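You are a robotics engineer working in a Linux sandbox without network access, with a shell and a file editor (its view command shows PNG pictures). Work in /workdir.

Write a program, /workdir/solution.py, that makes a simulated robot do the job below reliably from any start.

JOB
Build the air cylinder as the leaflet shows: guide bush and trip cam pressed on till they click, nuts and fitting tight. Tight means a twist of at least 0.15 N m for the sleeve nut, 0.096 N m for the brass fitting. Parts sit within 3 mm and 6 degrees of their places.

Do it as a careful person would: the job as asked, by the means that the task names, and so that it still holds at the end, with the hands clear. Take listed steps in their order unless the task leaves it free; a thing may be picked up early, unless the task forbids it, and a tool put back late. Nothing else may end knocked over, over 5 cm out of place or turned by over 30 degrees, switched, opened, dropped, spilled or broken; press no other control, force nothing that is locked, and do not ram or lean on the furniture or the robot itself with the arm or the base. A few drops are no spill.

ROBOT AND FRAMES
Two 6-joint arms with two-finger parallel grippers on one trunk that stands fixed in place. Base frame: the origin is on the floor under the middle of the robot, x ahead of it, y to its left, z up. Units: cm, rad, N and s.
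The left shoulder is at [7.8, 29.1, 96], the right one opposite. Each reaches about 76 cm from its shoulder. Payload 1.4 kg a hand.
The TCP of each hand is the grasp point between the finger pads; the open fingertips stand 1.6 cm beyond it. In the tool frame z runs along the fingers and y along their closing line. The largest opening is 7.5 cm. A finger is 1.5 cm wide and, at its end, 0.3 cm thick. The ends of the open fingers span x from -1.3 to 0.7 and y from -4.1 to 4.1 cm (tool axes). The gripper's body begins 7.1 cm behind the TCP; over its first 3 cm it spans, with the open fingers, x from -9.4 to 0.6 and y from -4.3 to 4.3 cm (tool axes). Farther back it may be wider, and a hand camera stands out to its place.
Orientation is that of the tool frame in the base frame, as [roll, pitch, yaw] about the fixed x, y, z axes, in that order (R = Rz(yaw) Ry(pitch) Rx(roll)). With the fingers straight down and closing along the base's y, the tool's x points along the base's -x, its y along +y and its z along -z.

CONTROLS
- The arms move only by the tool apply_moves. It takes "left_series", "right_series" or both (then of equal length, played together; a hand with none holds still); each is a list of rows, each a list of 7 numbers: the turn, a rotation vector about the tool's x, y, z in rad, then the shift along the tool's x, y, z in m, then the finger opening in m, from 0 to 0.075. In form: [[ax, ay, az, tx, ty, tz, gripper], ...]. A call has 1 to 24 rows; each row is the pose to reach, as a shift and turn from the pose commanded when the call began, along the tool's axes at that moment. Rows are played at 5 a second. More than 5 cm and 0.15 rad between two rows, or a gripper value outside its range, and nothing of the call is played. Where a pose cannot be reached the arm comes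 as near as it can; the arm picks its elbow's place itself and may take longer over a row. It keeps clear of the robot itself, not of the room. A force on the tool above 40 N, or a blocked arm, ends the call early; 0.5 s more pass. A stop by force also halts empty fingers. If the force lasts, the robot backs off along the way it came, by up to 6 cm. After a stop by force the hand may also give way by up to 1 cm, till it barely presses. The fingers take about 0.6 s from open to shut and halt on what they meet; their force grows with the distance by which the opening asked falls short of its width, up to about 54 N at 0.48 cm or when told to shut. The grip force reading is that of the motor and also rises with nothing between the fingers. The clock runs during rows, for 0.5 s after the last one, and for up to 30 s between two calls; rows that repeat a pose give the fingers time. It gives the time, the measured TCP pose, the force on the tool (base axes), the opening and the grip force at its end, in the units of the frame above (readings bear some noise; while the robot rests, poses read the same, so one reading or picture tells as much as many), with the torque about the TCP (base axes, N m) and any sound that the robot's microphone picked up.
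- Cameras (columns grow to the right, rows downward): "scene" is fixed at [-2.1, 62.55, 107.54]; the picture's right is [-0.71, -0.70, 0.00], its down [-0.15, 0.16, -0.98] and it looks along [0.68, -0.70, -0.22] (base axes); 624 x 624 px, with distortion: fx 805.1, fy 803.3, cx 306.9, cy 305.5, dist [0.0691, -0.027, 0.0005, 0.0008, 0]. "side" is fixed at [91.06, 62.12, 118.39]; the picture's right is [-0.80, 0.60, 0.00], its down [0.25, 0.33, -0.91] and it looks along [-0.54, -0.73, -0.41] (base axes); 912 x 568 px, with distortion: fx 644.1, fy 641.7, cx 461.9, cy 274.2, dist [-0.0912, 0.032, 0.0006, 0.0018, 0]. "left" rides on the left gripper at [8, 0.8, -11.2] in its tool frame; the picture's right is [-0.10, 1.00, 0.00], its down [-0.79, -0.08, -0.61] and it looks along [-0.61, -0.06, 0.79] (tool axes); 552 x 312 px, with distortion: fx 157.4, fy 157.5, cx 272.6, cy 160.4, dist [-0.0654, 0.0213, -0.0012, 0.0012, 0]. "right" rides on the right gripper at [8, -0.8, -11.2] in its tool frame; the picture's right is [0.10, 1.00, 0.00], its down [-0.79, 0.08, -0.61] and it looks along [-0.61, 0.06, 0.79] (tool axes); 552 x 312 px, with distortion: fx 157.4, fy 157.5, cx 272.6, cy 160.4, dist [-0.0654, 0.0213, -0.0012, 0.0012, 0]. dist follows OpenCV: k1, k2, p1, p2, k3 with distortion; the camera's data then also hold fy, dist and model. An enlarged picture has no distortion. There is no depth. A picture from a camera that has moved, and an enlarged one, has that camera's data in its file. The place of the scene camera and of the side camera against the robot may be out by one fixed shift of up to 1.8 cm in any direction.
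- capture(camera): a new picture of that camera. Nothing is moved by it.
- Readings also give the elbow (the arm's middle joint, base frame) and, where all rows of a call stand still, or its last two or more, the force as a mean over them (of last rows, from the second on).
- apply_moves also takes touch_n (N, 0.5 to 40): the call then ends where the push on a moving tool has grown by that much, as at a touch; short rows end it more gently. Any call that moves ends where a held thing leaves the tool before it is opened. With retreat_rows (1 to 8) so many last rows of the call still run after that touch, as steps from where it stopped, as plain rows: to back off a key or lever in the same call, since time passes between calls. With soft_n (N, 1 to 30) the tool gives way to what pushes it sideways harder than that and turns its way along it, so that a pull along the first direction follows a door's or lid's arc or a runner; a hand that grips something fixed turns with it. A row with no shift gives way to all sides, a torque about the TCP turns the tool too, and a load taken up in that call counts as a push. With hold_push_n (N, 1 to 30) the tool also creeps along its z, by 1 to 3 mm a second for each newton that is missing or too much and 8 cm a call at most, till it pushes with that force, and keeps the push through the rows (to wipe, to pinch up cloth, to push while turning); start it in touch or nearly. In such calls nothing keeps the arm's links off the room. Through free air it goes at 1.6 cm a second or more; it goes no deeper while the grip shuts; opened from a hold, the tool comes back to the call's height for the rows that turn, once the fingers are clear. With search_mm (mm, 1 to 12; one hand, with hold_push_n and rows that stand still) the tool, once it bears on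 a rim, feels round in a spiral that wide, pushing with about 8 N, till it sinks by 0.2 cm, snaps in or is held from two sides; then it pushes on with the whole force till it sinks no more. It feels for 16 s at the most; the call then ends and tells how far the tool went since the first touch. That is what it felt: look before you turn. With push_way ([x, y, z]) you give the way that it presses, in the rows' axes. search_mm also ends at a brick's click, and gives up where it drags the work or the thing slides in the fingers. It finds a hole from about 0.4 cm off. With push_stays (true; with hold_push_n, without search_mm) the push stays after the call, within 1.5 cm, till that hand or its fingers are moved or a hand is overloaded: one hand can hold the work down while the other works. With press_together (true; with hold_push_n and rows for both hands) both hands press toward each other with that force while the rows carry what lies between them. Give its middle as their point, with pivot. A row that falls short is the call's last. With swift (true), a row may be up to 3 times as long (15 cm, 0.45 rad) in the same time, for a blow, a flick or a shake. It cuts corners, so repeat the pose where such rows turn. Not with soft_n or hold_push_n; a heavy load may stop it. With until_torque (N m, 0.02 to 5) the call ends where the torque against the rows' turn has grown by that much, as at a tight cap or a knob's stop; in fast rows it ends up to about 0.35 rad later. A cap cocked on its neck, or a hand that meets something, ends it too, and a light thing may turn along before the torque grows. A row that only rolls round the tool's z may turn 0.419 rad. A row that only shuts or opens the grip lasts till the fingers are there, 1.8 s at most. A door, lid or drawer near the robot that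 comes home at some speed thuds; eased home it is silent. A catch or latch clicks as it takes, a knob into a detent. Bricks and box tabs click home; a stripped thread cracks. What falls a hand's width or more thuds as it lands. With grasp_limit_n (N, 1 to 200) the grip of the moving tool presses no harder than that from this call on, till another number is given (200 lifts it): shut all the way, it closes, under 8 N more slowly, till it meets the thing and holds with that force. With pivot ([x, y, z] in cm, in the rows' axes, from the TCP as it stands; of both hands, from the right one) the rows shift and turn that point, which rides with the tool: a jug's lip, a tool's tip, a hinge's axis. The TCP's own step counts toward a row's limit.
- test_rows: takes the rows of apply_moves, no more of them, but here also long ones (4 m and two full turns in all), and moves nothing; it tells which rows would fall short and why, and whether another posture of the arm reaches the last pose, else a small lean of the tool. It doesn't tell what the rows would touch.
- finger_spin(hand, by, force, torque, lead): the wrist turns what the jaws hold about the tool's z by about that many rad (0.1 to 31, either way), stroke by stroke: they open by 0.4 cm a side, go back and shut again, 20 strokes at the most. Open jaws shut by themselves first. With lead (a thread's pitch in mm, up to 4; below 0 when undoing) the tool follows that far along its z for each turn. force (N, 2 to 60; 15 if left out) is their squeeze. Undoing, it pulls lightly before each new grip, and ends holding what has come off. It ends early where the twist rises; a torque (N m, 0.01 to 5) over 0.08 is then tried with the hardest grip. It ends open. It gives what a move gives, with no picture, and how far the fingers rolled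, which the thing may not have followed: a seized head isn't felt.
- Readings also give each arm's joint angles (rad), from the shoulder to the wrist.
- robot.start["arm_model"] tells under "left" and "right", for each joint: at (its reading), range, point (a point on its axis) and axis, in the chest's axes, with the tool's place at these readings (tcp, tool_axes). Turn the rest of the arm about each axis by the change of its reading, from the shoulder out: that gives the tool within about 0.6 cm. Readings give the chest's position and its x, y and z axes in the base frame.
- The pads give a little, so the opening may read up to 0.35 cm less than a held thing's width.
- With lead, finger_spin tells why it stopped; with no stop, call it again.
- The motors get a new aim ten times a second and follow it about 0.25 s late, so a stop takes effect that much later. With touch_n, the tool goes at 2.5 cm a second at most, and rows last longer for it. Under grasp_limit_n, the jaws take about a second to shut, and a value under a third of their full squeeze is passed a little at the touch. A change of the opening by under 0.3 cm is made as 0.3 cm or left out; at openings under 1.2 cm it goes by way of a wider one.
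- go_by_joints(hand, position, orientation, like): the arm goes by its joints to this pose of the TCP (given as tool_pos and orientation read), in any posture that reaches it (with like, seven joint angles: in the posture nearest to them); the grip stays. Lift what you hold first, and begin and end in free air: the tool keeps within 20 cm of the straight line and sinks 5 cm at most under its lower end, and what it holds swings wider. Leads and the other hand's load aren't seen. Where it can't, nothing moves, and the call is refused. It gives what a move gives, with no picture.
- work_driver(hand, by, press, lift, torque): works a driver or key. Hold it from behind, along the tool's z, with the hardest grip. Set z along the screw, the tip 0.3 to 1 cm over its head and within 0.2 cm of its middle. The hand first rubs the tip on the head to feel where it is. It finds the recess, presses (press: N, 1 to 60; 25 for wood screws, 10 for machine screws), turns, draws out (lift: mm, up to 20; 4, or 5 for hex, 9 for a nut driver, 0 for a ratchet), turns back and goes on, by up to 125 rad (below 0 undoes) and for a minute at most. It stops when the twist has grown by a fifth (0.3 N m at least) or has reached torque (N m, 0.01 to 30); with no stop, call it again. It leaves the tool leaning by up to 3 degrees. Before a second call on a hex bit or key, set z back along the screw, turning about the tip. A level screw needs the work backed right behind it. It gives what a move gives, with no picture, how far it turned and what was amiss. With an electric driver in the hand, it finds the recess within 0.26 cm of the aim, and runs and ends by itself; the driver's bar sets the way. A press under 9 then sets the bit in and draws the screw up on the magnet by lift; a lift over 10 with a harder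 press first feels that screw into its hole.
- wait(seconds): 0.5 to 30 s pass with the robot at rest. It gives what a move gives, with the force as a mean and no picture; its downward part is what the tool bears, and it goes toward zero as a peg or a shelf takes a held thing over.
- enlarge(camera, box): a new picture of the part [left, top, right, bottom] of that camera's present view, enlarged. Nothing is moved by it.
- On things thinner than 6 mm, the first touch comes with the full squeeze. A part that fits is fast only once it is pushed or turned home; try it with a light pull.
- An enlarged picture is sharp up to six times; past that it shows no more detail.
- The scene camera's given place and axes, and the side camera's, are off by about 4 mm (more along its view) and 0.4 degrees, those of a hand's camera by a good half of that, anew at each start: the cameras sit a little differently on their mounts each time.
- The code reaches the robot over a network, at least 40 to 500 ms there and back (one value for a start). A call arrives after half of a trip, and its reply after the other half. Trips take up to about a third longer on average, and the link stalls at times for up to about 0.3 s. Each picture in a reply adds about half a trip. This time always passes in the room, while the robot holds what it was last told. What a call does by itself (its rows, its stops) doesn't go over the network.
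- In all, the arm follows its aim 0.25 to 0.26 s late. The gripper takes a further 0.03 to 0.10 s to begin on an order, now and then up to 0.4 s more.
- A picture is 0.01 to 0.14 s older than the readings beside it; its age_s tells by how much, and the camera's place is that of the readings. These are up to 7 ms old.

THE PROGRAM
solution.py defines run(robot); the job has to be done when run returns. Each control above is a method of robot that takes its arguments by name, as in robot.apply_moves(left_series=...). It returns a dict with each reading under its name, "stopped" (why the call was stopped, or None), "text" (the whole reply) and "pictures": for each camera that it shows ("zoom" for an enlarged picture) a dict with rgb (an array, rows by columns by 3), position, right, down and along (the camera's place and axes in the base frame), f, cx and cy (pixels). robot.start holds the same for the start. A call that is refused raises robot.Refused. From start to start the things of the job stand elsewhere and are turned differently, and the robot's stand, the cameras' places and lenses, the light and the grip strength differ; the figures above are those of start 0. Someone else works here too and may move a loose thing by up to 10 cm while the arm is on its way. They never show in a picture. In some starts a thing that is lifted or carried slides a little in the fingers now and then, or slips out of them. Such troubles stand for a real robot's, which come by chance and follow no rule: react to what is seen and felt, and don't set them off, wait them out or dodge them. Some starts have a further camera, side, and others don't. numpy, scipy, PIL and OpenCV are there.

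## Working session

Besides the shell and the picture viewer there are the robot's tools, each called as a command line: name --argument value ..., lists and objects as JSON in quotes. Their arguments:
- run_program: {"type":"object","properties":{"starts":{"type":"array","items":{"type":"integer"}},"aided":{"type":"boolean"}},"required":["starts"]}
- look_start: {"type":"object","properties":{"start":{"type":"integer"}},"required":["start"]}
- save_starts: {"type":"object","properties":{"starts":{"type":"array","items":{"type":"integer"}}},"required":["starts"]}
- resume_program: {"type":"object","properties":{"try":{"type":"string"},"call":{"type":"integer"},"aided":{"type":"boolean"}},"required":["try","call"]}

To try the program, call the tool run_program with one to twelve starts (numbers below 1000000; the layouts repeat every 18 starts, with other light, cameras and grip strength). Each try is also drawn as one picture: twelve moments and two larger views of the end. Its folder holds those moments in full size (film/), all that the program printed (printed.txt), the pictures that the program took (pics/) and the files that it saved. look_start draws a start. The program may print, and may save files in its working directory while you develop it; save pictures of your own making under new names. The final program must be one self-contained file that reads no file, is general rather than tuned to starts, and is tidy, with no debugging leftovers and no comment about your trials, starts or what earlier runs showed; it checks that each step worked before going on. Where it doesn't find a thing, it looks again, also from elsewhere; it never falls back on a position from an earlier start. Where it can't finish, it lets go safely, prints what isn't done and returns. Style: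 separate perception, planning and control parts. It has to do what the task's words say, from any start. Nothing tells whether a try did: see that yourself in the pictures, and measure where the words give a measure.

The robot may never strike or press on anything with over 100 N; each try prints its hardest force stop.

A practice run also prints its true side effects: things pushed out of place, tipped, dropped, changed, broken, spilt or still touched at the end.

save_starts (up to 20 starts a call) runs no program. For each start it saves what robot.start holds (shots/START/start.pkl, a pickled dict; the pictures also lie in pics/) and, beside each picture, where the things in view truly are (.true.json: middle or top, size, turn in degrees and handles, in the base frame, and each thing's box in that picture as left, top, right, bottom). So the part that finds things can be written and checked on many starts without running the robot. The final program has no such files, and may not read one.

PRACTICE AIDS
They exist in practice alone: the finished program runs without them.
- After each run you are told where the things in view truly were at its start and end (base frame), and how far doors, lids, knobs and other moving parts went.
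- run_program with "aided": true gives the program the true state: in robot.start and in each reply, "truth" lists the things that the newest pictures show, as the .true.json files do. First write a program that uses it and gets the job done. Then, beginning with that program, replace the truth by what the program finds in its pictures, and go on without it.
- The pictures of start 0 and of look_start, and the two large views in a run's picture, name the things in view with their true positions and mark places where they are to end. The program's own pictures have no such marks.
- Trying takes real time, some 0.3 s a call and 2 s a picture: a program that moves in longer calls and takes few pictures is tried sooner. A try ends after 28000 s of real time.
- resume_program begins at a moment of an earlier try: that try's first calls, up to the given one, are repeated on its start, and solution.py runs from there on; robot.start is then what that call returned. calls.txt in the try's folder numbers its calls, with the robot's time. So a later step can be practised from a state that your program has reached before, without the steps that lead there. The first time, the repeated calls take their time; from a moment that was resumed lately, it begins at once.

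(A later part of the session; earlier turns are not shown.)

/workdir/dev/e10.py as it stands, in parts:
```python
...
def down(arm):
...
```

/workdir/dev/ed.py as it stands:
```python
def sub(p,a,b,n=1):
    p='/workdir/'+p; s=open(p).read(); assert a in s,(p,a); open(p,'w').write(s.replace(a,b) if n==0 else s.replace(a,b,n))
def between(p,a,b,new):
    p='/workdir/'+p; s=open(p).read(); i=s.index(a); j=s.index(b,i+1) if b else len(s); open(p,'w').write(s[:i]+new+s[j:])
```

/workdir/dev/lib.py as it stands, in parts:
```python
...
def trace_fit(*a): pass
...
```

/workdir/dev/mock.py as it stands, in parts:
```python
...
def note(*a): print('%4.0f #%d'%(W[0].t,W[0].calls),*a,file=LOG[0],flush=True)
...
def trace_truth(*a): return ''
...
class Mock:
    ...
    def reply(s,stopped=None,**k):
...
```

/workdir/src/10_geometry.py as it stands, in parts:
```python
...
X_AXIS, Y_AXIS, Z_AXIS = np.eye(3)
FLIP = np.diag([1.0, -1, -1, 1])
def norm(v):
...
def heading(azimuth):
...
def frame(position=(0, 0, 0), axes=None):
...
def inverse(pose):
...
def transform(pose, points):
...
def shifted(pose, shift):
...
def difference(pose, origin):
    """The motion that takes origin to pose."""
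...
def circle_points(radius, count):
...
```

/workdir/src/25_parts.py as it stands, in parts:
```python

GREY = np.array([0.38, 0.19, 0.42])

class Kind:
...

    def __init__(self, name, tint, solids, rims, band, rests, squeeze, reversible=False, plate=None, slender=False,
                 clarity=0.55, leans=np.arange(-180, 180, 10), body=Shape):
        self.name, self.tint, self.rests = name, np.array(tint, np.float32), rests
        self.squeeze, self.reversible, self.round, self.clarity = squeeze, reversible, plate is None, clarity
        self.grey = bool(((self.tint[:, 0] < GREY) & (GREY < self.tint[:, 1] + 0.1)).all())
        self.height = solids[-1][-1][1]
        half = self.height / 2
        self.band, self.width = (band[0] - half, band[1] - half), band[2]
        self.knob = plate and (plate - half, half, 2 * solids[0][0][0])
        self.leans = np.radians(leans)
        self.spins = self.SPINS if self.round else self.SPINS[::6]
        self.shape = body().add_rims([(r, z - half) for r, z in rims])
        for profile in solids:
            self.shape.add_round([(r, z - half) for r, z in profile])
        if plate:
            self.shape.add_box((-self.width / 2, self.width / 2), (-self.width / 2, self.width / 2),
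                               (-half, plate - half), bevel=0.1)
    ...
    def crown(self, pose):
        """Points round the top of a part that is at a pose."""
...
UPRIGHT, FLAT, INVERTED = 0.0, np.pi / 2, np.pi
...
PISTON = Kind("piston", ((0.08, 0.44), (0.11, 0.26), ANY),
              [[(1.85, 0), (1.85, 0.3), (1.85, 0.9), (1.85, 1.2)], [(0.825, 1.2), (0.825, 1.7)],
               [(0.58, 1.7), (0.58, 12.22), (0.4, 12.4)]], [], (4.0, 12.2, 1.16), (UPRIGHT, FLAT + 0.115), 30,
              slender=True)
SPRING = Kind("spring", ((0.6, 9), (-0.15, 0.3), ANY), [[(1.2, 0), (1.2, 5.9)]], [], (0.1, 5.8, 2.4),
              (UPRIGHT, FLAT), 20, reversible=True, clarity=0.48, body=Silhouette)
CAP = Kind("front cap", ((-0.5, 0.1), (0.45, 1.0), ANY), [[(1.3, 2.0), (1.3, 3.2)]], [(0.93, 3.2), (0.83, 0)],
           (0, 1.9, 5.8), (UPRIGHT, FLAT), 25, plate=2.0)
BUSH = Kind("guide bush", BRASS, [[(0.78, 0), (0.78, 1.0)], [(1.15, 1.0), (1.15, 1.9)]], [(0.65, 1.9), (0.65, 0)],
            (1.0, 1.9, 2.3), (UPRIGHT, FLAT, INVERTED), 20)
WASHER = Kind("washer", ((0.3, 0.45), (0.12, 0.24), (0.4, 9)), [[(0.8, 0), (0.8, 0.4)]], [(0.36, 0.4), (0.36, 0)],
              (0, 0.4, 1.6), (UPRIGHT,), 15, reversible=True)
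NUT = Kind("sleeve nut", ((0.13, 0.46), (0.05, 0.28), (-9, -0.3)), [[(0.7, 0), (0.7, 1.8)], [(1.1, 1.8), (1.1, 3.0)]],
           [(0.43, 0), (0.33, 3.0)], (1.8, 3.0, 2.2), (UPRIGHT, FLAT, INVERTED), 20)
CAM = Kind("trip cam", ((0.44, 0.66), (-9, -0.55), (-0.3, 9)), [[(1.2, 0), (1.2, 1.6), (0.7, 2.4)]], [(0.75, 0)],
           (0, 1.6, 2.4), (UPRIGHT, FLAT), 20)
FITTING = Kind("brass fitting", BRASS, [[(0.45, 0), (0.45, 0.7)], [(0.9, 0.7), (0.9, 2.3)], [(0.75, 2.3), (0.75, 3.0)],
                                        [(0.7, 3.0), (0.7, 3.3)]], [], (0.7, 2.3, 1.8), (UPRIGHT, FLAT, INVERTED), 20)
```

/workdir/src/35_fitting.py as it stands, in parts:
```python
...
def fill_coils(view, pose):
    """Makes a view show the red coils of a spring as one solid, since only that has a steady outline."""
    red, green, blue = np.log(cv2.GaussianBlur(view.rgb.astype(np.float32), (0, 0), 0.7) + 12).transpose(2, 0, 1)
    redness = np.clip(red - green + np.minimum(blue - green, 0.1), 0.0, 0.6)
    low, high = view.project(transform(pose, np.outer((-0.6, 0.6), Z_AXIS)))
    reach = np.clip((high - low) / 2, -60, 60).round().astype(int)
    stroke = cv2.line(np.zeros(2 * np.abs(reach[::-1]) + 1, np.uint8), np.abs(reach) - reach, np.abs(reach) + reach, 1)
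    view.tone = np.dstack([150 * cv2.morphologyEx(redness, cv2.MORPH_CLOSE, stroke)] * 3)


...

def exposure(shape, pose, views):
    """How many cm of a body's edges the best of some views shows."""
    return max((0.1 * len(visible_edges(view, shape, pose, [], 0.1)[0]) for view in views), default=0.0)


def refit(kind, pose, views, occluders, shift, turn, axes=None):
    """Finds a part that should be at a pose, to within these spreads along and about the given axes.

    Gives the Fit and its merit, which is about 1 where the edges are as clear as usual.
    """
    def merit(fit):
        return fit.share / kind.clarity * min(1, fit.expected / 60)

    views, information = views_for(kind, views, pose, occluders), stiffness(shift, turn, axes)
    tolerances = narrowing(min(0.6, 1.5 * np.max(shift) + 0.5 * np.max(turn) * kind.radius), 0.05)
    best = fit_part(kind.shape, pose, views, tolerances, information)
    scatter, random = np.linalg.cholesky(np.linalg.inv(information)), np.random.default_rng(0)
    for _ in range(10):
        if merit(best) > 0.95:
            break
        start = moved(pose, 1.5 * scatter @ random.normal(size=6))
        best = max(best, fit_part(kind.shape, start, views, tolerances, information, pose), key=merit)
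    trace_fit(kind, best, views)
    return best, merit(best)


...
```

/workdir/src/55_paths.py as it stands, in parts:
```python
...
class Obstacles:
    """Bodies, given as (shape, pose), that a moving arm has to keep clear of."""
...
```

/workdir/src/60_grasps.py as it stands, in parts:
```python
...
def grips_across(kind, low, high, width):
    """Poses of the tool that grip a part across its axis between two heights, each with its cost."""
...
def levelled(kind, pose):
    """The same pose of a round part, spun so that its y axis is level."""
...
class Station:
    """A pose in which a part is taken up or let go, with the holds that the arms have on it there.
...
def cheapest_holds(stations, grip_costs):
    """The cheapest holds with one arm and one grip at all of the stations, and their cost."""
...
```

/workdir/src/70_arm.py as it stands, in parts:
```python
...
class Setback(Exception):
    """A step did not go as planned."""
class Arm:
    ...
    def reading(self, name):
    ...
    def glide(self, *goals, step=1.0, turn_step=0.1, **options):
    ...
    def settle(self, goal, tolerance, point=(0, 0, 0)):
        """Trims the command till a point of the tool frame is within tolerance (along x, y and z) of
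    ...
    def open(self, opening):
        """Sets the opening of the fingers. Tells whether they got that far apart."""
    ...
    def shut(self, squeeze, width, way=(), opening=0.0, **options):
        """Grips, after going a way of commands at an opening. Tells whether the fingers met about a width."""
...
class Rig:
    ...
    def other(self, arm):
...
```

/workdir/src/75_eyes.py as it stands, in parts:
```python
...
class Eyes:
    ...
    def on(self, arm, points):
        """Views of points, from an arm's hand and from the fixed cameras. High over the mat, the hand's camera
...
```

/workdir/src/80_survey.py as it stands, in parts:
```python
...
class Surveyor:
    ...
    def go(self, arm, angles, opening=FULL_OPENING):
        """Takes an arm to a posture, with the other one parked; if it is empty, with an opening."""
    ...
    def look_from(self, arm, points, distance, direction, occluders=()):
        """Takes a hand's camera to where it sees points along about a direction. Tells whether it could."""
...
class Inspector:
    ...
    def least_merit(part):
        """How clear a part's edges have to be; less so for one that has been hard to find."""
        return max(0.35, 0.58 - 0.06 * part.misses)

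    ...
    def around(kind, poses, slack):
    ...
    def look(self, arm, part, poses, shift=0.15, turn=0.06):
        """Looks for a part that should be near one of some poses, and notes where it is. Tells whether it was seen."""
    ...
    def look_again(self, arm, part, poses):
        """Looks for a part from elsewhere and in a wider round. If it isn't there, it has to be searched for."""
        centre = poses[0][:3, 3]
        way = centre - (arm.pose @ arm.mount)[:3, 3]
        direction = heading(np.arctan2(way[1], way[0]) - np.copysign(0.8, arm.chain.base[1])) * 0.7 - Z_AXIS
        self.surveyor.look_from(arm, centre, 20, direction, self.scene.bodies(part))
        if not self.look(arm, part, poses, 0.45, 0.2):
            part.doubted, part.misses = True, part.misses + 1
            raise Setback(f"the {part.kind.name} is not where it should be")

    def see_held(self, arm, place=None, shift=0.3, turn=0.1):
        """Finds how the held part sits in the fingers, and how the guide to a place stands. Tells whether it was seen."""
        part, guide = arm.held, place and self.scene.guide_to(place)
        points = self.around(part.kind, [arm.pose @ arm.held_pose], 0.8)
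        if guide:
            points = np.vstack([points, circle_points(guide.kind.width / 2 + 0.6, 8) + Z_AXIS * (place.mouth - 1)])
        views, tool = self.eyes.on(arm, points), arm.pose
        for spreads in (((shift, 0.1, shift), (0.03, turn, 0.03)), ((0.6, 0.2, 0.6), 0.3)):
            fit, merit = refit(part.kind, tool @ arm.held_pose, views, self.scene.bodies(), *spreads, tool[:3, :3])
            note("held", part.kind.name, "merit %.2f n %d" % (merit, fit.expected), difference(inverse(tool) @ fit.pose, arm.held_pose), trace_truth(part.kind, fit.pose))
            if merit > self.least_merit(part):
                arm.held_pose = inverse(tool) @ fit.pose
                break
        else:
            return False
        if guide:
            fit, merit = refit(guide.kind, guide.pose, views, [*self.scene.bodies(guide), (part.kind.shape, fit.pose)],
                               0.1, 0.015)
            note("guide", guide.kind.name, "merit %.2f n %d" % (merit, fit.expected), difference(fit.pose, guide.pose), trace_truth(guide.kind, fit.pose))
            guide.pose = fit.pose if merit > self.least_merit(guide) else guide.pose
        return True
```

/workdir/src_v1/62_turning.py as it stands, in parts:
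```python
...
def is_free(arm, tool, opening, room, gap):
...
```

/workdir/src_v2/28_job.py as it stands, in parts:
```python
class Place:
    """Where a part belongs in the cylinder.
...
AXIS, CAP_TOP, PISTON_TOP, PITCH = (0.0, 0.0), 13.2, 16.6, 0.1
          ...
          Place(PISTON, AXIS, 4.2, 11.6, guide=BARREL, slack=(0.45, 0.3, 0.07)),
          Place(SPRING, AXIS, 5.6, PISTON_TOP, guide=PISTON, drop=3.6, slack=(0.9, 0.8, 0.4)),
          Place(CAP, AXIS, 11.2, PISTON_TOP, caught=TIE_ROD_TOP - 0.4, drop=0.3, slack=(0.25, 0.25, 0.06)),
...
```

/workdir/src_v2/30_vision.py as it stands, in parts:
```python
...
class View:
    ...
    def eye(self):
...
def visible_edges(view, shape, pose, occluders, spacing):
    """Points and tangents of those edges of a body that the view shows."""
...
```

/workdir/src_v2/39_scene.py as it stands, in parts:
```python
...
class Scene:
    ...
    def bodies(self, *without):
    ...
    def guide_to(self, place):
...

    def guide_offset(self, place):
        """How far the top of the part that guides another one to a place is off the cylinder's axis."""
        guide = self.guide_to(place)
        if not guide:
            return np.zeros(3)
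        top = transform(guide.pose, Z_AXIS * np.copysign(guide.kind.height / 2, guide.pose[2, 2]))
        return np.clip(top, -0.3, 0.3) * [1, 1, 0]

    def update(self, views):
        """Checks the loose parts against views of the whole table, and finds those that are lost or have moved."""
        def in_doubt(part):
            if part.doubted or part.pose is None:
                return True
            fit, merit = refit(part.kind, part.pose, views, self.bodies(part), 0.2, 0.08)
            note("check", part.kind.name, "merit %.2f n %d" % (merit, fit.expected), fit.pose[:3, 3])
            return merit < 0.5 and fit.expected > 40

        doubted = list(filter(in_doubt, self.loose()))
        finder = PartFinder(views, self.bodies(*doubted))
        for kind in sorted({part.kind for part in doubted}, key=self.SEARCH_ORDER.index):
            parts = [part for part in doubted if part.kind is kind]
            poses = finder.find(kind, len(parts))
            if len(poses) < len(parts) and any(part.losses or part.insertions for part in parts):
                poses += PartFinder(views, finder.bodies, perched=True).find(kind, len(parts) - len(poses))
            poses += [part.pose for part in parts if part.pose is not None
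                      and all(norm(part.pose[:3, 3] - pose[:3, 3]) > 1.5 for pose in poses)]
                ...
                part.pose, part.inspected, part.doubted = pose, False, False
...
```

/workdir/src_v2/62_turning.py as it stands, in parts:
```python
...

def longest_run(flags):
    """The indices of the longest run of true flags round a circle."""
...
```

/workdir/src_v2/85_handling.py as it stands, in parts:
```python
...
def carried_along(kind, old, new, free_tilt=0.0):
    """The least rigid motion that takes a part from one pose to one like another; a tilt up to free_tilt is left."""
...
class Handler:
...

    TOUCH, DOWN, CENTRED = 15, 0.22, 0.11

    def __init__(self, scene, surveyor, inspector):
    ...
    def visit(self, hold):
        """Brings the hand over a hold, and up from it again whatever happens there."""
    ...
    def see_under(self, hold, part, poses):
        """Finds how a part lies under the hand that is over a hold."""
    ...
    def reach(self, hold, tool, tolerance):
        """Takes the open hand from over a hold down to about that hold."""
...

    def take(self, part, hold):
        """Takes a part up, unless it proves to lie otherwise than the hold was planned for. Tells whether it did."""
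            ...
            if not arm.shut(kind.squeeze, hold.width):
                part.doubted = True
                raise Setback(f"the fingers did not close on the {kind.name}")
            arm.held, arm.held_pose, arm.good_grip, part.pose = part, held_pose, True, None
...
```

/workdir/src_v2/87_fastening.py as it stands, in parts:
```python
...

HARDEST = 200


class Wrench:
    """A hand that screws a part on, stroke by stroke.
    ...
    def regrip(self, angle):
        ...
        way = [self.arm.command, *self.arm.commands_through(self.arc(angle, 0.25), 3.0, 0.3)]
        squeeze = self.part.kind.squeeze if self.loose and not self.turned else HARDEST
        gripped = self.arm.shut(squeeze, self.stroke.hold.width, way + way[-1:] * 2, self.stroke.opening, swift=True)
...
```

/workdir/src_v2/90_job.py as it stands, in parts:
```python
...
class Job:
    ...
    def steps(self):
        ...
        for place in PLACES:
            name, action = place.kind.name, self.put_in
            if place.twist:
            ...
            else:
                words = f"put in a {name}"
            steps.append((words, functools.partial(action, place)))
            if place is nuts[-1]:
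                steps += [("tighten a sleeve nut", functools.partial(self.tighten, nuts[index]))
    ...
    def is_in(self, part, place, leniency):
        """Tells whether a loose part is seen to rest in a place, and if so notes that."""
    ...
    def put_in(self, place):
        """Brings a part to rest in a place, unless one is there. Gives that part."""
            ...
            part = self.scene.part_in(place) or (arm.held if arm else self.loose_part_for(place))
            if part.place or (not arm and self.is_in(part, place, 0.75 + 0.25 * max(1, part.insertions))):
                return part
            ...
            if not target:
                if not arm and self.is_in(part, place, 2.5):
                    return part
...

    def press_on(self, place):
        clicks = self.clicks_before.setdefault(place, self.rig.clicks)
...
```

```bash
cd /workdir && cat > /tmp/edit4.py <<'E'
exec(open('/workdir/dev/ed.py').read())
sub('src/35_fitting.py','0.1), 0.0, 0.6)','0.1), 0, 0.35)')
sub('src/35_fitting.py','[150 *','[250 *')
sub('src/25_parts.py','[[(1.2, 0), (1.2, 5.9)]], [], (0.1, 5.8, 2.4)','[[(1.17, 0), (1.17, 5.8)]], [], (0.05, 5.75, 2.4)')
sub('src/25_parts.py','reversible=True, clarity=0.48, body=Silhouette)','reversible=True, body=Silhouette)')
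sub('src/25_parts.py','(UPRIGHT, FLAT + 0.115), 30,','(UPRIGHT, FLAT + 0.115),')
sub('src/25_parts.py','(UPRIGHT, FLAT), 25, plate=2.0)','(UPRIGHT, FLAT), plate=2.0)')
sub('src/25_parts.py','(UPRIGHT, FLAT, INVERTED), 20)','(UPRIGHT, FLAT, INVERTED))',0)
sub('src/25_parts.py','(UPRIGHT,), 15, reversible=True)','(UPRIGHT,), reversible=True, clarity=0.6)')
sub('src/25_parts.py','(0, 1.6, 2.4), (UPRIGHT, FLAT), 20)','(0, 1.6, 2.4), (UPRIGHT, FLAT))')
sub('src/25_parts.py','band, rests, squeeze, reversible=False, plate=None, slender=False,\n                 clarity','band, rests, squeeze=HARDEST, reversible=False, plate=None,\n                 slender=False, clarity')
sub('src/25_parts.py','GREY = np.array([0.38, 0.19, 0.42])','GREY, HARDEST = np.array([0.38, 0.19, 0.42]), 200')
sub('src/87_fastening.py','HARDEST = 200\n\n\n','')
sub('src/87_fastening.py','squeeze = self.part.kind.squeeze if self.loose and not self.turned else HARDEST','squeeze = 20 if self.loose and not self.turned else HARDEST')
sub('src/28_job.py','Place(SPRING, AXIS, 5.6, PISTON_TOP, guide=PISTON, drop=3.6,','Place(SPRING, AXIS, 5.7, PISTON_TOP, guide=PISTON, caught=5.95, drop=3.6,')
# fitting: exposure
between('src/35_fitting.py','def exposure(','def refit(','')
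sub('src/35_fitting.py','''    Gives the Fit and its merit, which is about 1 where the edges are as clear as usual.
''','''    Gives the Fit and its merit, which is about 1 where the edges are as clear as usual, and 0 where
    so little of the part is in sight that anything might pass for it.
''')
sub('src/35_fitting.py','''    trace_fit(kind, best, views)
    return best, merit(best)''','''    trace_fit(kind, best, views)
    in_sight = any(len(visible_edges(view, kind.shape, best.pose, [], 0.1)[0]) > 40 for view in views)
    return best, merit(best) * in_sight''')
sub('src/39_scene.py','return merit < 0.5 and fit.expected > 40','return 0 < merit < 0.5 and fit.expected > 40')
between('src/39_scene.py','    def guide_offset(','    def update(','''    def guide_offset(self, place, height):
        """How far the part that guides another one to a place is off the cylinder's axis, at about a height."""
        guide = self.guide_to(place)
        if not guide:
            return np.zeros(3)
        along = np.clip(height - guide.pose[2, 3], -guide.kind.height / 2, guide.kind.height / 2)
        return np.clip(transform(guide.pose, Z_AXIS * along * guide.pose[2, 2]), -0.3, 0.3) * [1, 1, 0]

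''')
# inspector
sub('src/80_survey.py','return max(0.35, 0.58 - 0.06 * part.misses)','return max(0.46, 0.58 - 0.04 * part.misses)')
between('src/80_survey.py','        centre = poses[0][:3, 3]\n','        if not self.look(arm, part, poses, 0.45','''        way = poses[0][:3, 3] - (arm.pose @ arm.mount)[:3, 3]
        direction = heading(np.arctan2(way[1], way[0]) - np.copysign(0.8, arm.chain.base[1])) * 0.7 - Z_AXIS
        occluders = self.scene.bodies(part)
        arm = next((either for either in (arm, arm.rig.other(arm))
                    if self.surveyor.look_from(either, part.kind.crown(poses[0]), 20, direction, occluders)), arm)
''')
between('src/80_survey.py','    def see_held(',None,'''    def see_held(self, arm, place=None, shift=0.25, turn=0.1):
        """Finds how the held part sits in the fingers, and how the guide to a place stands.

        Tells whether the part was made out, or else is hidden.
        """
        part, guide = arm.held, place and self.scene.guide_to(place)
        points = self.around(part.kind, [arm.pose @ arm.held_pose], 0.8)
        if place and points[:, 2].min() > place.mouth - 1:
            points = np.vstack([points, circle_points(2.0, 8) + [*place.pose[:2, 3], place.mouth - 1]])
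        views, tool, best, best_merit = self.eyes.on(arm, points), arm.pose, None, -1
        for spreads in (((shift, 0.1, shift), (0.03, turn, 0.03)), ((0.6, 0.2, 0.6), 0.3)):
            fit, merit = refit(part.kind, tool @ arm.held_pose, views, self.scene.bodies(), *spreads, tool[:3, :3])
            note("held", part.kind.name, "merit %.2f n %d" % (merit, fit.expected), difference(inverse(tool) @ fit.pose, arm.held_pose), trace_truth(part.kind, fit.pose))
            if merit > best_merit + 0.15:
                best, best_merit = fit.pose, merit
            if not 0 < merit < 0.8:
                break
        if best_merit < self.least_merit(part):
            return best_merit == 0
        arm.held_pose = inverse(tool) @ best
        if guide:
            fit, merit = refit(guide.kind, guide.pose, views, [*self.scene.bodies(guide), (part.kind.shape, best)], 0.1, 0.015)
            note("guide", guide.kind.name, "merit %.2f n %d" % (merit, fit.expected), difference(fit.pose, guide.pose), trace_truth(guide.kind, fit.pose))
            guide.pose = fit.pose if merit > self.least_merit(guide) else guide.pose
        return True
''')
# handler
sub('src/85_handling.py','''    TOUCH, DOWN, CENTRED = 15, 0.22, 0.11
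''','''    TOUCH, DOWN, HOVER, PROBE = 15, 0.25, 0.45, 0.75
    SPOTS = [radius * heading(2 * np.pi * index / count)
             for radius, count in ((0, 1), (0.22, 6), (0.44, 10)) for index in range(count)]
''')
between('src/85_handling.py','    def take(self, part, hold):',None,'''    def grip(self, part, hold):
        """Grips a part from over a hold, unless it lies otherwise than that was planned for. Tells whether it did."""
        arm, kind, planned = hold.arm, part.kind, part.pose
        self.see_under(hold, part, [planned] + [planned @ FLIP] * (kind in (NUT, BUSH, CAM, FITTING)))
        change = carried_along(kind, planned, part.pose)
        if norm(transform(change, hold.tool[:3, 3]) - hold.tool[:3, 3]) > 0.3 or change[:3, :3].trace() < 2.99:
            return False
        change = change @ frame(planned[:3, 3] - hold.station.pose[:3, 3])
        self.reach(hold, change @ hold.tool, (0.12, 0.12, 0.09 if kind.height < 2 else 0.15))
        held_pose = inverse(arm.pose) @ change @ hold.station.pose
        held_pose[1, 3] = (inverse(hold.tool) @ hold.station.pose)[1, 3]
        if not arm.shut(kind.squeeze, hold.width):
            part.inspected = False
            raise Setback(f"the fingers did not close on the {kind.name}")
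        arm.held, arm.held_pose, arm.good_grip, part.pose = part, held_pose, True, None
        return True

    def take(self, part, hold):
        """Takes a part up, if it lies as the hold was planned for. Tells whether it did."""
        with self.visit(hold):
            return self.grip(part, hold)

    def aim(self, hold):
        """The pose of the tool that brings the held part to a station, as the part now sits in the fingers."""
        arm, station = hold.arm, hold.station
        tool = carried_along(station.kind, hold.tool @ arm.held_pose, station.pose, 0.04 / station.kind.height) @ hold.tool
        if not is_free(arm, tool, hold.width, station.room, -0.1, 0.02):
            raise Setback(f"the {station.kind.name} has moved in the fingers")
        return tool

    def deliver(self, hold):
        """Takes the held part to a station, lets it go there and sees where it has come to rest."""
        part, place = hold.arm.held, hold.station.place
        with self.visit(hold) as arm:
            if not any(self.inspector.see_held(arm, place) for _ in range(2)) and place:
                arm.good_grip, part.misses = False, part.misses + 1
                raise Setback(f"the {part.kind.name} cannot be made out in the fingers")
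            try:
                (self.insert if place else self.lower)(hold)
                arm.held = None
            finally:
                if not arm.held:
                    pose = arm.pose @ arm.held_pose
                    part.pose, part.inspected = place.rest if place else hold.station.pose, False
                    part.insertions += bool(place)
        poses = [pose]
        if place:
            heights = [0, pose[2, 3] - place.rest[2, 3], place.depth]
            poses = [shifted(place.rest, Z_AXIS * height) for index, height in enumerate(heights)
                     if all(abs(height - other) > 0.4 for other in heights[:index])]
        if not self.inspector.look(arm, part, poses, 0.25, 0.1):
            self.inspector.look_again(arm, part, poses)

    def lower(self, hold):
        """Stands the held part on the mat."""
        arm, tool = hold.arm, self.aim(hold)
        arm.glide(shifted(tool, Z_AXIS * 0.3), step=0.5, touch_n=self.TOUCH)
        if not arm.stop:
            arm.settle(shifted(tool, Z_AXIS * 0.3), (0.3, 0.3, 0.15))
            arm.glide(tool)

    def insert(self, hold):
        """Lowers the held part into its place, till it can be let go."""
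        arm, place, goal = hold.arm, hold.station.place, hold.station.pose
        drop = goal[2, 3] - place.rest[2, 3]
        mouth = max(place.depth - drop, 0)
        for attempt in range(3):
            if attempt or hold.rise > mouth + 2.5:
                arm.glide(shifted(self.aim(hold), Z_AXIS * (mouth + 1)), step=0.8)
                self.inspector.see_held(arm, place, 0.15, 0.05)
            if mouth < 0.15:
                arm.glide(self.aim(hold), step=0.5, touch_n=self.TOUCH)
            elif not self.feel_down(hold, mouth):
                continue
            if drop > place.caught:
                self.centre(arm, goal, place)
            self.inspector.see_held(arm, None, 0.1, 0.03)
            pose = arm.pose @ arm.held_pose
            miss = transform(pose, arm.held.kind.foot) - transform(goal, arm.held.kind.foot)
            note("insert", attempt, "miss", miss, "tilt %.2f" % np.arccos(min(1, pose[2, 2])), "F", arm.reading("wrist_force"))
            if miss[2] < max(place.caught - drop, self.DOWN) and norm(miss[:2]) < 0.45 and pose[2, 2] > 0.96:
                return
        arm.good_grip = False
        raise Setback(f"the {place.kind.name} does not go in")

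    def feel_down(self, hold, mouth):
        """Takes the held part through a mouth at a height over a hold, and on down. Tells whether it went in."""
        arm, place, tool = hold.arm, hold.station.place, self.aim(hold)
        entry = shifted(tool, self.scene.guide_offset(place, place.mouth))
        over = shifted(entry, Z_AXIS * (mouth + self.HOVER))
        arm.glide(shifted(over, Z_AXIS * 0.5), shifted(over, Z_AXIS * 0.25), over, step=0.7)
        arm.settle(over, (0.06, 0.06, 0.15), transform(arm.held_pose, place.kind.foot))
        spot = self.peck(arm, entry, mouth, self.SPOTS)
        if spot is not None and mouth > self.PROBE - 0.2:
            low = shifted(tool, spot + self.scene.guide_offset(place, place.mouth - mouth) - Z_AXIS * 0.2 * (place.travel > 0))
            arm.glide(low, step=0.5, touch_n=self.TOUCH)
            if arm.pose[2, 3] - tool[2, 3] > self.DOWN + 0.1:
                way_on = self.peck(arm, low, arm.pose[2, 3] - low[2, 3], self.SPOTS[1:7])
                arm.glide(shifted(low, 0 if way_on is None else way_on), step=0.5, touch_n=self.TOUCH)
        return spot is not None

    def peck(self, arm, tool, level, spots):
        """Lowers the held part past a level over a pose of the tool, at one spot after another round that pose,
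        till nothing holds it up. Gives the shift to that spot, or None."""
        before = []
        for spot in spots:
            at = shifted(tool, spot + Z_AXIS * level)
            high, low = shifted(at, Z_AXIS * self.HOVER), shifted(at, -Z_AXIS * min(self.PROBE, level + 0.3))
            higher = shifted(high, Z_AXIS * 0.25)
            arm.glide(*([*before, higher, high] if spot.any() else []), low, low, step=0.4)
            note("peck", spot[:2], "sunk %.2f" % (at[2, 3] - arm.pose[2, 3]), "off", (arm.pose - at)[:2, 3], "F", arm.reading("wrist_force"), trace_truth(arm.held.kind, arm.pose @ arm.held_pose))
            if at[2, 3] - arm.pose[2, 3] > min(0.37, level / 2):
                return spot
            before = [higher]
        return None

    def centre(self, arm, goal, place):
        """Brings the foot of the held part right over a place, at the height of a goal, to let it fall from there."""
        kind = arm.held.kind
        goal = shifted(goal, self.scene.guide_offset(place, place.rest[2, 3] - kind.height / 2))
        for _ in range(3):
            self.inspector.see_held(arm, None, 0.1, 0.03)
            tool = carried_along(kind, arm.pose @ arm.held_pose, goal, 0.1 / kind.height) @ arm.pose
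            foot = transform(arm.held_pose, kind.foot)
            note("centre", transform(arm.pose, foot) - transform(goal, kind.foot))
            if norm((transform(arm.pose, foot) - transform(goal, kind.foot)) / (0.07, 0.07, 0.25)) < 1:
                break
            arm.settle(shifted(tool, transform(goal, kind.foot) - transform(tool, foot)), (0.05, 0.05, 0.2), foot)

    def reseat(self, part, hold):
        """Lifts a part that has lodged just over its place a little, and lets it fall from the middle."""
        place, lodged = part.place, part.pose
        with self.visit(hold) as arm:
            part.place = None
            if not self.grip(part, hold):
                return
            try:
                arm.glide(shifted(arm.pose, Z_AXIS * 0.5), step=0.3)
                self.centre(arm, frame(lodged[:3, 3] * Z_AXIS + Z_AXIS * 0.25), place)
            finally:
                arm.held, part.pose, part.inspected = None, lodged, False
        if not self.inspector.look(arm, part, [place.rest, lodged]):
            self.inspector.look_again(arm, part, [place.rest, lodged])
''')
sub('src/25_parts.py','        self.band, self.width = (band[0] - half, band[1] - half), band[2]\n','        self.foot, self.band, self.width = -half * Z_AXIS, (band[0] - half, band[1] - half), band[2]\n')
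sub('src/62_turning.py','''def longest_run(''','''def pinching_hold(part, arms, bodies):
    """The best hold on the upper end of an upright part, with fingertips that may graze what is round it; or None."""
    kind = part.kind
    grips, costs = map(np.array, zip(*grips_across(kind, kind.height / 2 - 0.4, kind.height / 2, kind.width)))
    pose = levelled(kind, part.pose if part.pose[2, 2] > 0 else part.pose @ FLIP)
    holds = cheapest_holds([Station(kind, shifted(pose, Z_AXIS * 0.15), arms, Obstacles(bodies), grips)], costs)[1]
    return holds and holds[0]


def longest_run(''')
# job
sub('src/90_job.py','''            else:
                words = f"put in a {name}"
''','''            else:
                words, action = f"put in a {name}", self.seat if place.kind is SPRING else self.put_in
''')
sub('src/90_job.py','name, action = place.kind.name, self.put_in','name = place.kind.name')
sub('src/90_job.py','self.is_in(part, place, 0.75 + 0.25 * max(1, part.insertions))','self.is_in(part, place, 1 + 0.15 * np.clip(part.insertions - 1, 0, 3))')
sub('src/90_job.py','self.is_in(part, place, 2.5)','self.is_in(part, place, 1.6)')
sub('src/90_job.py','''    def press_on(self''','''    def seat(self, place):
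        """Puts in the spring. It may lodge on the boss that is to centre it, and is then set off that."""
        for _ in range(self.MOVES):
            part = self.put_in(place)
            if part.pose[2, 3] - place.pose[2, 3] < 0.25:
                return
            hold = pinching_hold(part, self.rig.arms, self.scene.bodies(part))
            if not hold:
                break
            self.handler.reseat(part, hold)
        raise Setback("the spring has not gone down")

    def press_on(self''')
E
python3 /tmp/edit4.py && sed -n 1,200p dev/mock.py
```

```text
"""Kinematic mock robot with truth-patched perception: python3 dev/mock.py FAULTS layout..."""
exec(open('dev/lib.py').read())
import traceback, io, warnings; warnings.simplefilter('ignore')
R=pickle.load(open('dev/truthfit.pkl','rb')); ROOMS=pickle.load(open('dev/rooms.pkl','rb'))
LOG=[None]; W=[None]
def note(*a): print('%4.0f #%d'%(W[0].t,W[0].calls),*a,file=LOG[0],flush=True)
def trace_call(*a): pass
def trace_truth(*a): return ''
def trace_survey(*a): W[0].surveys+=1
def trace_step(j,i): W[0].job=j
def describe(h):
    g=inverse(h.station.pose)@h.tool; lean=np.degrees(np.arctan2(g[:3,2]@cross(g[:3,1],Z_AXIS),-g[2,2]))
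    return '[%s t%d l%d r%.0f c%.1f at %s]'%(h.arm.side[0],np.degrees(np.arccos(-h.tool[2,2])),round(lean),h.rise,h.cost,h.station.pose[:3,3].round(1))
class Thing:
    def __init__(s,kind,pose): s.kind,s.pose,s.place,s.height,s.clicked,s.tight=kind,pose,None,0,False,0
def perched(t): return t.place is not None or (norm(t.pose[:2,3])<9 and height_over_floor(t.kind,t.pose)>1.6)
class Mock:
    class Refused(Exception): pass
    def __init__(s,layout,faults,seed):
        s.start,tr,s.o=shot(layout); s.faults=faults; s.rng=np.random.default_rng(seed); s.t=0; s.calls=0; s.surveys=0; s.hits={}; s.events=[]
        s.things=[Thing(KINDS[r[0]],r[1].copy()) for r in R[18+layout]]
        s.room=[(FIXTURE,np.eye(4)),(SHIRTS,np.eye(4)),*zip((TRUNK,TRAY,LEAFLET),ROOMS[18+layout])]
        s.cmd={h:rpose(s.start,h) for h in('left','right')}; s.at=dict(s.cmd); s.w={h:7.5 for h in s.cmd}; s.held={h:None for h in s.cmd}
        s.chain={h:Chain(s.start['arm_model'][h],np.array(s.start['chest position'],float)) for h in s.cmd}
        s.body={h:ArmBody(Kinematics(s.chain[h],s.o),np.copysign(.8,s.chain[h].base[1])) for h in s.cmd}
        s.mount={h:inverse(s.cmd[h])@camera_pose(s.start['pictures'][h]) for h in s.cmd}
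    def tool(s,h): return shifted(s.at[h],-s.o)
    def reply(s,stopped=None,**k):
        s.calls+=1; s.t+=0.2
        r=dict(stopped=stopped,text='',time_s=s.t,**k)
        for h in s.cmd:
            r.update({h+'_tool_pos':s.at[h][:3,3].tolist(),h+'_orientation':Rotation.from_matrix(s.at[h][:3,:3]).as_euler('xyz').tolist(),h+'_grip_width':s.w[h],h+'_gripper_force':0,h+'_wrist_force':[0,0,0],h+'_torque':[0,0,0]})
        return r
    def capture(s,camera): s.camera=camera; return s.reply(pictures={camera:s.start['pictures'][camera]})
    def enlarge(s,camera,box):
        p=s.start['pictures'][camera]; assert 0<=box[0]<box[2]<=p['rgb'].shape[1] and 0<=box[1]<box[3]<=p['rgb'].shape[0],box
        k=p['rgb'].shape[1]/(box[2]-box[0]); return s.reply(pictures={'zoom':dict(rgb=p['rgb'],f=p['f']*k,cx=(p['cx']-box[0])*k,cy=(p['cy']-box[1])*k)})
    def wait(s,seconds): s.t+=seconds; return s.reply()
    def scatter(s,t,near,r):
        others=Obstacles(s.room+[(q.kind.shape,q.pose) for q in s.things if q is not t])
        for i in range(999):
            xy=np.clip(near[:2]+s.rng.uniform(-1,1,2)*r*(1+i/100),(-18,-26),(9,26))
            p=frame((*xy,0),rotation(Z_AXIS*s.rng.uniform(0,7))@rotation(Y_AXIS*s.rng.choice(t.kind.rests)))
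            p=shifted(p,-Z_AXIS*height_over_floor(t.kind,p))
            if others.clearance(placed(p,t.kind.clouds))>0.6: t.pose=p; return
    def release(s,h,lost=False):
        t,rel=s.held[h]; s.held[h]=None
        if t.place: return
        for pl in PLACES:
            foot=transform(t.pose,-Z_AXIS*np.sign(t.pose[2,2])*t.kind.height/2)
            if pl.kind is t.kind and norm((foot-pl.rest[:3,3])[:2])<0.3 and abs(t.pose[2,2])>.98 and not any(q.place is pl for q in s.things) and (not lost or foot[2]<pl.mouth):
                if s.rng.random()<s.faults and t.kind in(WASHER,NUT,BUSH): t.pose=shifted(pl.rest,Z_AXIS*pl.depth+[0.2,0,0]); s.events.append('perch '+t.kind.name); note('EVENT',s.events[-1]); return
                t.place,t.height,t.pose=pl,pl.travel,pl.rest; return
        if lost or height_over_floor(t.kind,t.pose)>1.2 and t.kind is not RING: s.scatter(t,t.pose[:3,3],6)
        elif t.kind is not RING or t.pose[2,3]<3: t.pose=shifted(t.pose,-Z_AXIS*height_over_floor(t.kind,t.pose))
    def close(s,h):
        T=s.tool(h); s.w[h]=0; best=None
        for t in s.things:
            P=transform(inverse(T)@t.pose,t.kind.clouds[0][0][:3].T); P=P[(PAD.distance(P)<0)&(np.abs(P[:,1])<s.open/2+.05)]
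            if len(P)>1 and np.ptp(P[:,1])>0.3 and (not best or np.ptp(P[:,1])>np.ptp(best[1][:,1])): best=t,P
        if best:
            t,P=best; s.w[h]=np.ptp(P[:,1])-0.05; mid=(P[:,1].max()+P[:,1].min())/2
            if t.place and not t.place.travel: t.place=None
            if not t.place: t.pose=shifted(t.pose,-T[:3,1]*mid)
            s.held[h]=t,inverse(T)@t.pose
    def apply_moves(s,left_series=None,right_series=None,touch_n=None,swift=False,until_torque=None,grasp_limit_n=None):
        h='left' if left_series else 'right'; rows=np.array(left_series or right_series); assert 1<=len(rows)<=24 and np.isfinite(rows).all()
        poses=[s.cmd[h]@frame(r[3:6]*100,rotation(r[:3])) for r in rows]
        for a,b,r in zip([s.cmd[h]]+poses,poses,rows):
            d=difference(b,a); k=3 if swift else 1
            if norm(d[:3])>5*k or norm(d[3:])>.15*k or not 0<=r[6]<=.075: s.events.append('REFUSED %s %s'%(d,r[6])); raise s.Refused('row too long')
        extra={}; s.t+=0.5
        if len(rows)>8 and not s.held[h] and s.rng.random()<s.faults/3 and s.surveys:
            t=min((t for t in s.things if not t.place),key=lambda t:norm(t.pose[:3,3]+s.o-poses[-1][:3,3]),default=None)
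            if t and norm(t.pose[:3,3]-s.tool(h)[:3,3])>15 and norm(t.pose[:3,3]+s.o-poses[-1][:3,3])<12 and not perched(t): s.scatter(t,t.pose[:3,3],s.rng.choice([1,7])); s.events.append('moved '+t.kind.name); note('EVENT',s.events[-1])
        for i,(p,r) in enumerate(zip(poses,rows)):
            s.t+=0.2; before=s.at[h]; s.cmd[h]=p; q=s.chain[h].angles(p)
            if s.chain[h].leeway(q)<0: extra[h+' hand out of reach']=''; s.events.append('REACH %s'%q.round(2)); s.cmd[h]=before; continue
            s.at[h]=p
            for t in s.things:
                if t.place and t.place.travel and not t.place.twist and not s.held[h] and s.w[h]<1.7:
                    tips=transform(shifted(before,-s.o),[(-.6,0,1.6),(.49,0,1.6)]); tip=tips[tips[:,2].argmin()]; top=t.pose[2,3]+t.kind.height/2
                    if norm(tips[:,:2].mean(0))<1 and abs(tip[2]-top-.1)<.35 and p[2,3]<before[2,3]-1e-3:
                        s.at[h]=before
                        if before[2,3]-p[2,3]>2.2 and not t.clicked: t.clicked=True; t.pose=t.place.pose; extra['heard']='snap'
            if r[6]*100>s.w[h]+.01:
                if s.held[h]: s.release(h)
                s.w[h]=r[6]*100
            elif not s.held[h] and r[6]*100<s.w[h]:
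                if r[6]==0: s.open=s.w[h]; s.close(h); s.t+=.6
                else: s.w[h]=r[6]*100
            if s.held[h]:
                t,rel=s.held[h]; new=s.tool(h)@rel
                if t.place and t.place.twist:
                    turn=-difference(p,before)[5]; t.height-=turn*PITCH/2/np.pi
                    if norm((new-t.place.pose)[:2,3])>.45: s.events.append('SIDE %.2f'%norm((new-t.place.pose)[:2,3]))
                    stop=t.height<0; t.height=max(t.height,0); t.pose=shifted(t.place.pose,Z_AXIS*t.height)
                    if until_torque and turn>0.01 and (stop or s.rng.random()<s.faults/10):
                        t.tight=max(t.tight,until_torque*stop); s.cmd[h]=p; return s.reply('stopped: the torque grew by the amount asked; the commanded pose is now the measured one')
                elif t.place:
                    sink=t.pose[2,3]-new[2,3]; s.at[h]=shifted(p,Z_AXIS*sink)
                    if sink>1.2 and not t.clicked: t.clicked=True; t.pose=t.place.pose; extra['heard']='snap'
                    if touch_n and sink*15>touch_n: s.cmd[h]=s.at[h]; return s.reply("stopped: the commanded pose now lies on the row's line",**extra)
                else:
                    for pl in PLACES:
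                        foot,old=(transform(x,-Z_AXIS*t.kind.height/2) for x in(new,t.pose)); off=norm((foot-pl.rest[:3,3])[:2])
                        floor=pl.mouth if off>.17 and old[2]>pl.mouth-.01 else pl.rest[2,3]-t.kind.height/2
                        if pl.kind is t.kind and off<.8 and foot[2]<floor:
                            s.at[h]=shifted(p,Z_AXIS*(floor-foot[2])); new=s.tool(h)@rel
                            if touch_n and (floor-foot[2])*15>touch_n: t.pose=new; s.cmd[h]=s.at[h]; return s.reply("stopped: the commanded pose now lies on the row's line")
                    t.pose=new; moving=norm(difference(p,before))>.05
                    if moving and s.rng.random()<s.faults/60:
                        s.release(h,True); s.w[h]=0; s.cmd[h]=p; s.events.append('drop '+t.kind.name); note('EVENT',s.events[-1]); return s.reply('stopped: the held thing left the tool; the commanded pose is now the measured one')
                    if moving and s.rng.random()<s.faults/40:
                        s.held[h]=t,moved(rel,s.rng.normal(size=6)*[.2,0,.2,0,.12,0]); s.events.append('slide '+t.kind.name); note('EVENT',s.events[-1])
            if i%2==0 or i==len(rows)-1:
                mine=s.held[h] and s.held[h][0]; q=s.chain[h].angles(s.at[h])
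                load=placed(s.held[h][1],mine.kind.clouds) if mine and not mine.place and norm(mine.pose[:2,3])>9 else []
                clouds=s.body[h].clouds(q,s.w[h]+.1,load)
                gap=Obstacles(s.room+[(MAT,np.eye(4)),(TABLE,np.eye(4))]+[(t.kind.shape,t.pose) for t in s.things if t is not mine]).clearance(clouds,0.1,-9)
                if gap<-.15:
                    allb=[(b,'room%d'%k) for k,b in enumerate(s.room+[(MAT,np.eye(4)),(TABLE,np.eye(4))])]+[((t.kind.shape,t.pose),t.kind.name) for t in s.things if t is not mine]
                    note('HIT',i,[(n,k,round(g,2)) for b,n in allb for k,c in enumerate(clouds) if (g:=Obstacles([b]).clearance([c],0.1,-9))<-.15],s.tool(h)[:3,3],mine and mine.pose[:3,3])
                if gap<-.15: s.hits[s.calls+1]=min(s.hits.get(s.calls+1,0),round(gap,2))
        return s.reply(**extra)
def find_kit(views): return W[0].o
def find_room(views,o): return W[0].room[2:]
def fit_mount(p,o,mount): return Fit(mount,None,1,1)
def find_pose(self,views,information,doubt,**b):
    w=W[0]; c=views[0].camera
    return Fit(w.tool(c)@w.mount[c] if c in w.mount else views[0].pose,np.diag([.03]*3+[.001]*3)**2,500,400)
Eyes.find_pose=find_pose
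def nearest_pose(kind,t,pose):
    true=t.pose@FLIP if kind.reversible and t.pose[:3,2]@pose[:3,2]<0 else t.pose
    return carried_along(kind,pose,true)@pose
def refit(kind,pose,views,occluders,shift,turn,axes=None):
    w=W[0]; t=min((t for t in w.things if t.kind is kind),key=lambda t:norm(t.pose[:3,3]-pose[:3,3])); true=nearest_pose(kind,t,pose); d=difference(true,pose)
    if norm(d[:3])<3*np.max(shift)+.1 and norm(d[3:])<3*np.max(turn)+.05 and w.rng.random()>w.faults/4:
        k=4 if w.rng.random()<w.faults else 1
        return Fit(moved(true,w.rng.normal(size=6)*([.03*k]*3+[.005]*3)),np.eye(6)*1e-4,300,200),0.85
    return Fit(pose,np.eye(6),300,50),0.3
class PartFinder:
    def __init__(s,views,bodies,perched=False): s.bodies,s.perched=list(bodies),perched
    def find(s,kind,count):
        P=[t.pose for t in W[0].things if t.kind is kind and perched(t)==s.perched and not any(b is kind.shape and norm(p[:3,3]-t.pose[:3,3])<1 for b,p in s.bodies) and W[0].rng.random()>W[0].faults/3][:count]
        s.bodies+=[(kind.shape,p) for p in P]; return P
def job(a):
    layout,faults=a; seed=int(os.environ.get('SEED',0))*100+layout
    os.makedirs('/tmp/mock',exist_ok=True); LOG[0]=open(f'/tmp/mock/{layout}.txt','w'); w=W[0]=Mock(layout,faults,seed); T0=time.time(); out=io.StringIO()
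    try:
        with contextlib.redirect_stdout(out): run(w)
    except Exception: out.write(traceback.format_exc())
    bad=[t.kind.name for t in w.things if not t.place or (t.place.twist and t.tight<t.place.twist) or (t.place.travel and not t.place.twist and not t.clicked)]
    print(layout,'%.0fs sim %.0fs calls %d surveys %d'%(time.time()-T0,w.t,w.calls,w.surveys),'BAD' if bad else 'ok',bad,'hits',w.hits,w.events,'\n   ',out.getvalue().replace('Setback: ','').replace('\n',' ' if 'Traceback' not in out.getvalue() else '\n'),flush=True)
if __name__=='__main__':
    import multiprocessing as mp
    with mp.Pool(2) as p: p.map(job,[(int(a),float(sys.argv[1])) for a in sys.argv[2:]],1)
```

```bash
cd /workdir && cat > /tmp/edit5.py <<'E'
exec(open('/workdir/dev/ed.py').read())
sub('src/85_handling.py','''                arm.held = None
            finally:''','''                arm.held = None
                arm.open(hold.opening)
            finally:''')
sub('src/85_handling.py','''            part.inspected = False
            raise Setback(f"the fingers did''','''            part.doubted = True
            raise Setback(f"the fingers did''')
sub('dev/mock.py',"s.camera=camera; return s.reply(pictures={camera:s.start['pictures'][camera]})","s.camera=camera; return s.reply(pictures={camera:{**s.start['pictures'][camera],**s.eye(camera)}})\n    def eye(s,c):\n        if c not in s.mount: return {}\n        T=s.at[c]@s.mount[c]; return dict(position=T[:3,3],right=T[:3,0],down=T[:3,1],along=T[:3,2])")
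sub('dev/mock.py',"cy=(p['cy']-box[1])*k)})","cy=(p['cy']-box[1])*k,**s.eye(camera))})")
sub('dev/mock.py',"                t.place,t.height,t.pose=pl,pl.travel,pl.rest; return","                if t.kind is SPRING and s.rng.random()<0.6: t.pose=shifted(pl.rest,[0.2,0.1,0.5]); s.events.append('lodged'); note('EVENT','lodged'); return\n                t.place,t.height,t.pose=pl,pl.travel,pl.rest; return")
E
python3 /tmp/edit5.py; export OMP_NUM_THREADS=1 OPENBLAS_NUM_THREADS=1; time python3 dev/mock.py 0.05 0 2 12 13
```

```text
2 85s sim 257s calls 286 surveys 1 BAD ['spring', 'front cap', 'washer', 'washer', 'washer', 'washer', 'guide bush', 'sleeve nut', 'sleeve nut', 'sleeve nut', 'sleeve nut', 'trip cam', 'brass fitting'] hits {} ['lodged'] 
    the spring has not gone down. the spring has not gone down. the spring has not gone down. the spring has not gone down. the spring has not gone down. the spring has not gone down. the spring has not gone down. the spring has not gone down. the spring has not gone down. the spring has not gone down. Not done: put in a spring; put in a front cap; press on the guide bush; put in a washer (4 times); screw on a sleeve nut (4 times); tighten a sleeve nut (8 times); press on the trip cam; screw on a brass fitting. 
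0 126s sim 1877s calls 1425 surveys 2 ok [] hits {} ['moved front cap', 'drop front cap', 'slide sleeve nut'] 
    the front cap slipped out of the fingers. the front cap is not where it should be. The cylinder is built. 
12 105s sim 439s calls 495 surveys 3 BAD ['barrel', 'spring', 'front cap', 'washer', 'washer', 'washer', 'washer', 'guide bush', 'sleeve nut', 'sleeve nut', 'sleeve nut', 'sleeve nut', 'trip cam', 'brass fitting'] hits {} ['lodged', 'lodged'] 
    the spring is not where it should be. the fingers did not close on the spring. the spring has not gone down. the spring has not gone down. the spring has not gone down. the spring has not gone down. the spring has not gone down. the spring has not gone down. the spring has not gone down. the spring has not gone down. Not done: put in a spring; put in a front cap; press on the guide bush; put in a washer (4 times); screw on a sleeve nut (4 times); tighten a sleeve nut (8 times); press on the trip cam; screw on a brass fitting. 
13 67s sim 436s calls 487 surveys 3 BAD ['spring', 'front cap', 'washer', 'washer', 'washer', 'washer', 'guide bush', 'sleeve nut', 'sleeve nut', 'sleeve nut', 'sleeve nut', 'trip cam', 'brass fitting'] hits {} ['slide buffer ring', 'slide spring', 'slide spring', 'lodged', 'lodged'] 
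    the fingers did not close on the spring. the spring is not where it should be. the spring has not gone down. the spring has not gone down. the spring has not gone down. the spring has not gone down. the spring has not gone down. the spring has not gone down. the spring has not gone down. the spring has not gone down. Not done: put in a spring; put in a front cap; press on the guide bush; put in a washer (4 times); screw on a sleeve nut (4 times); tighten a sleeve nut (8 times); press on the trip cam; screw on a brass fitting. 
real	3m16.178s
user	6m11.539s
sys	0m6.028s
```

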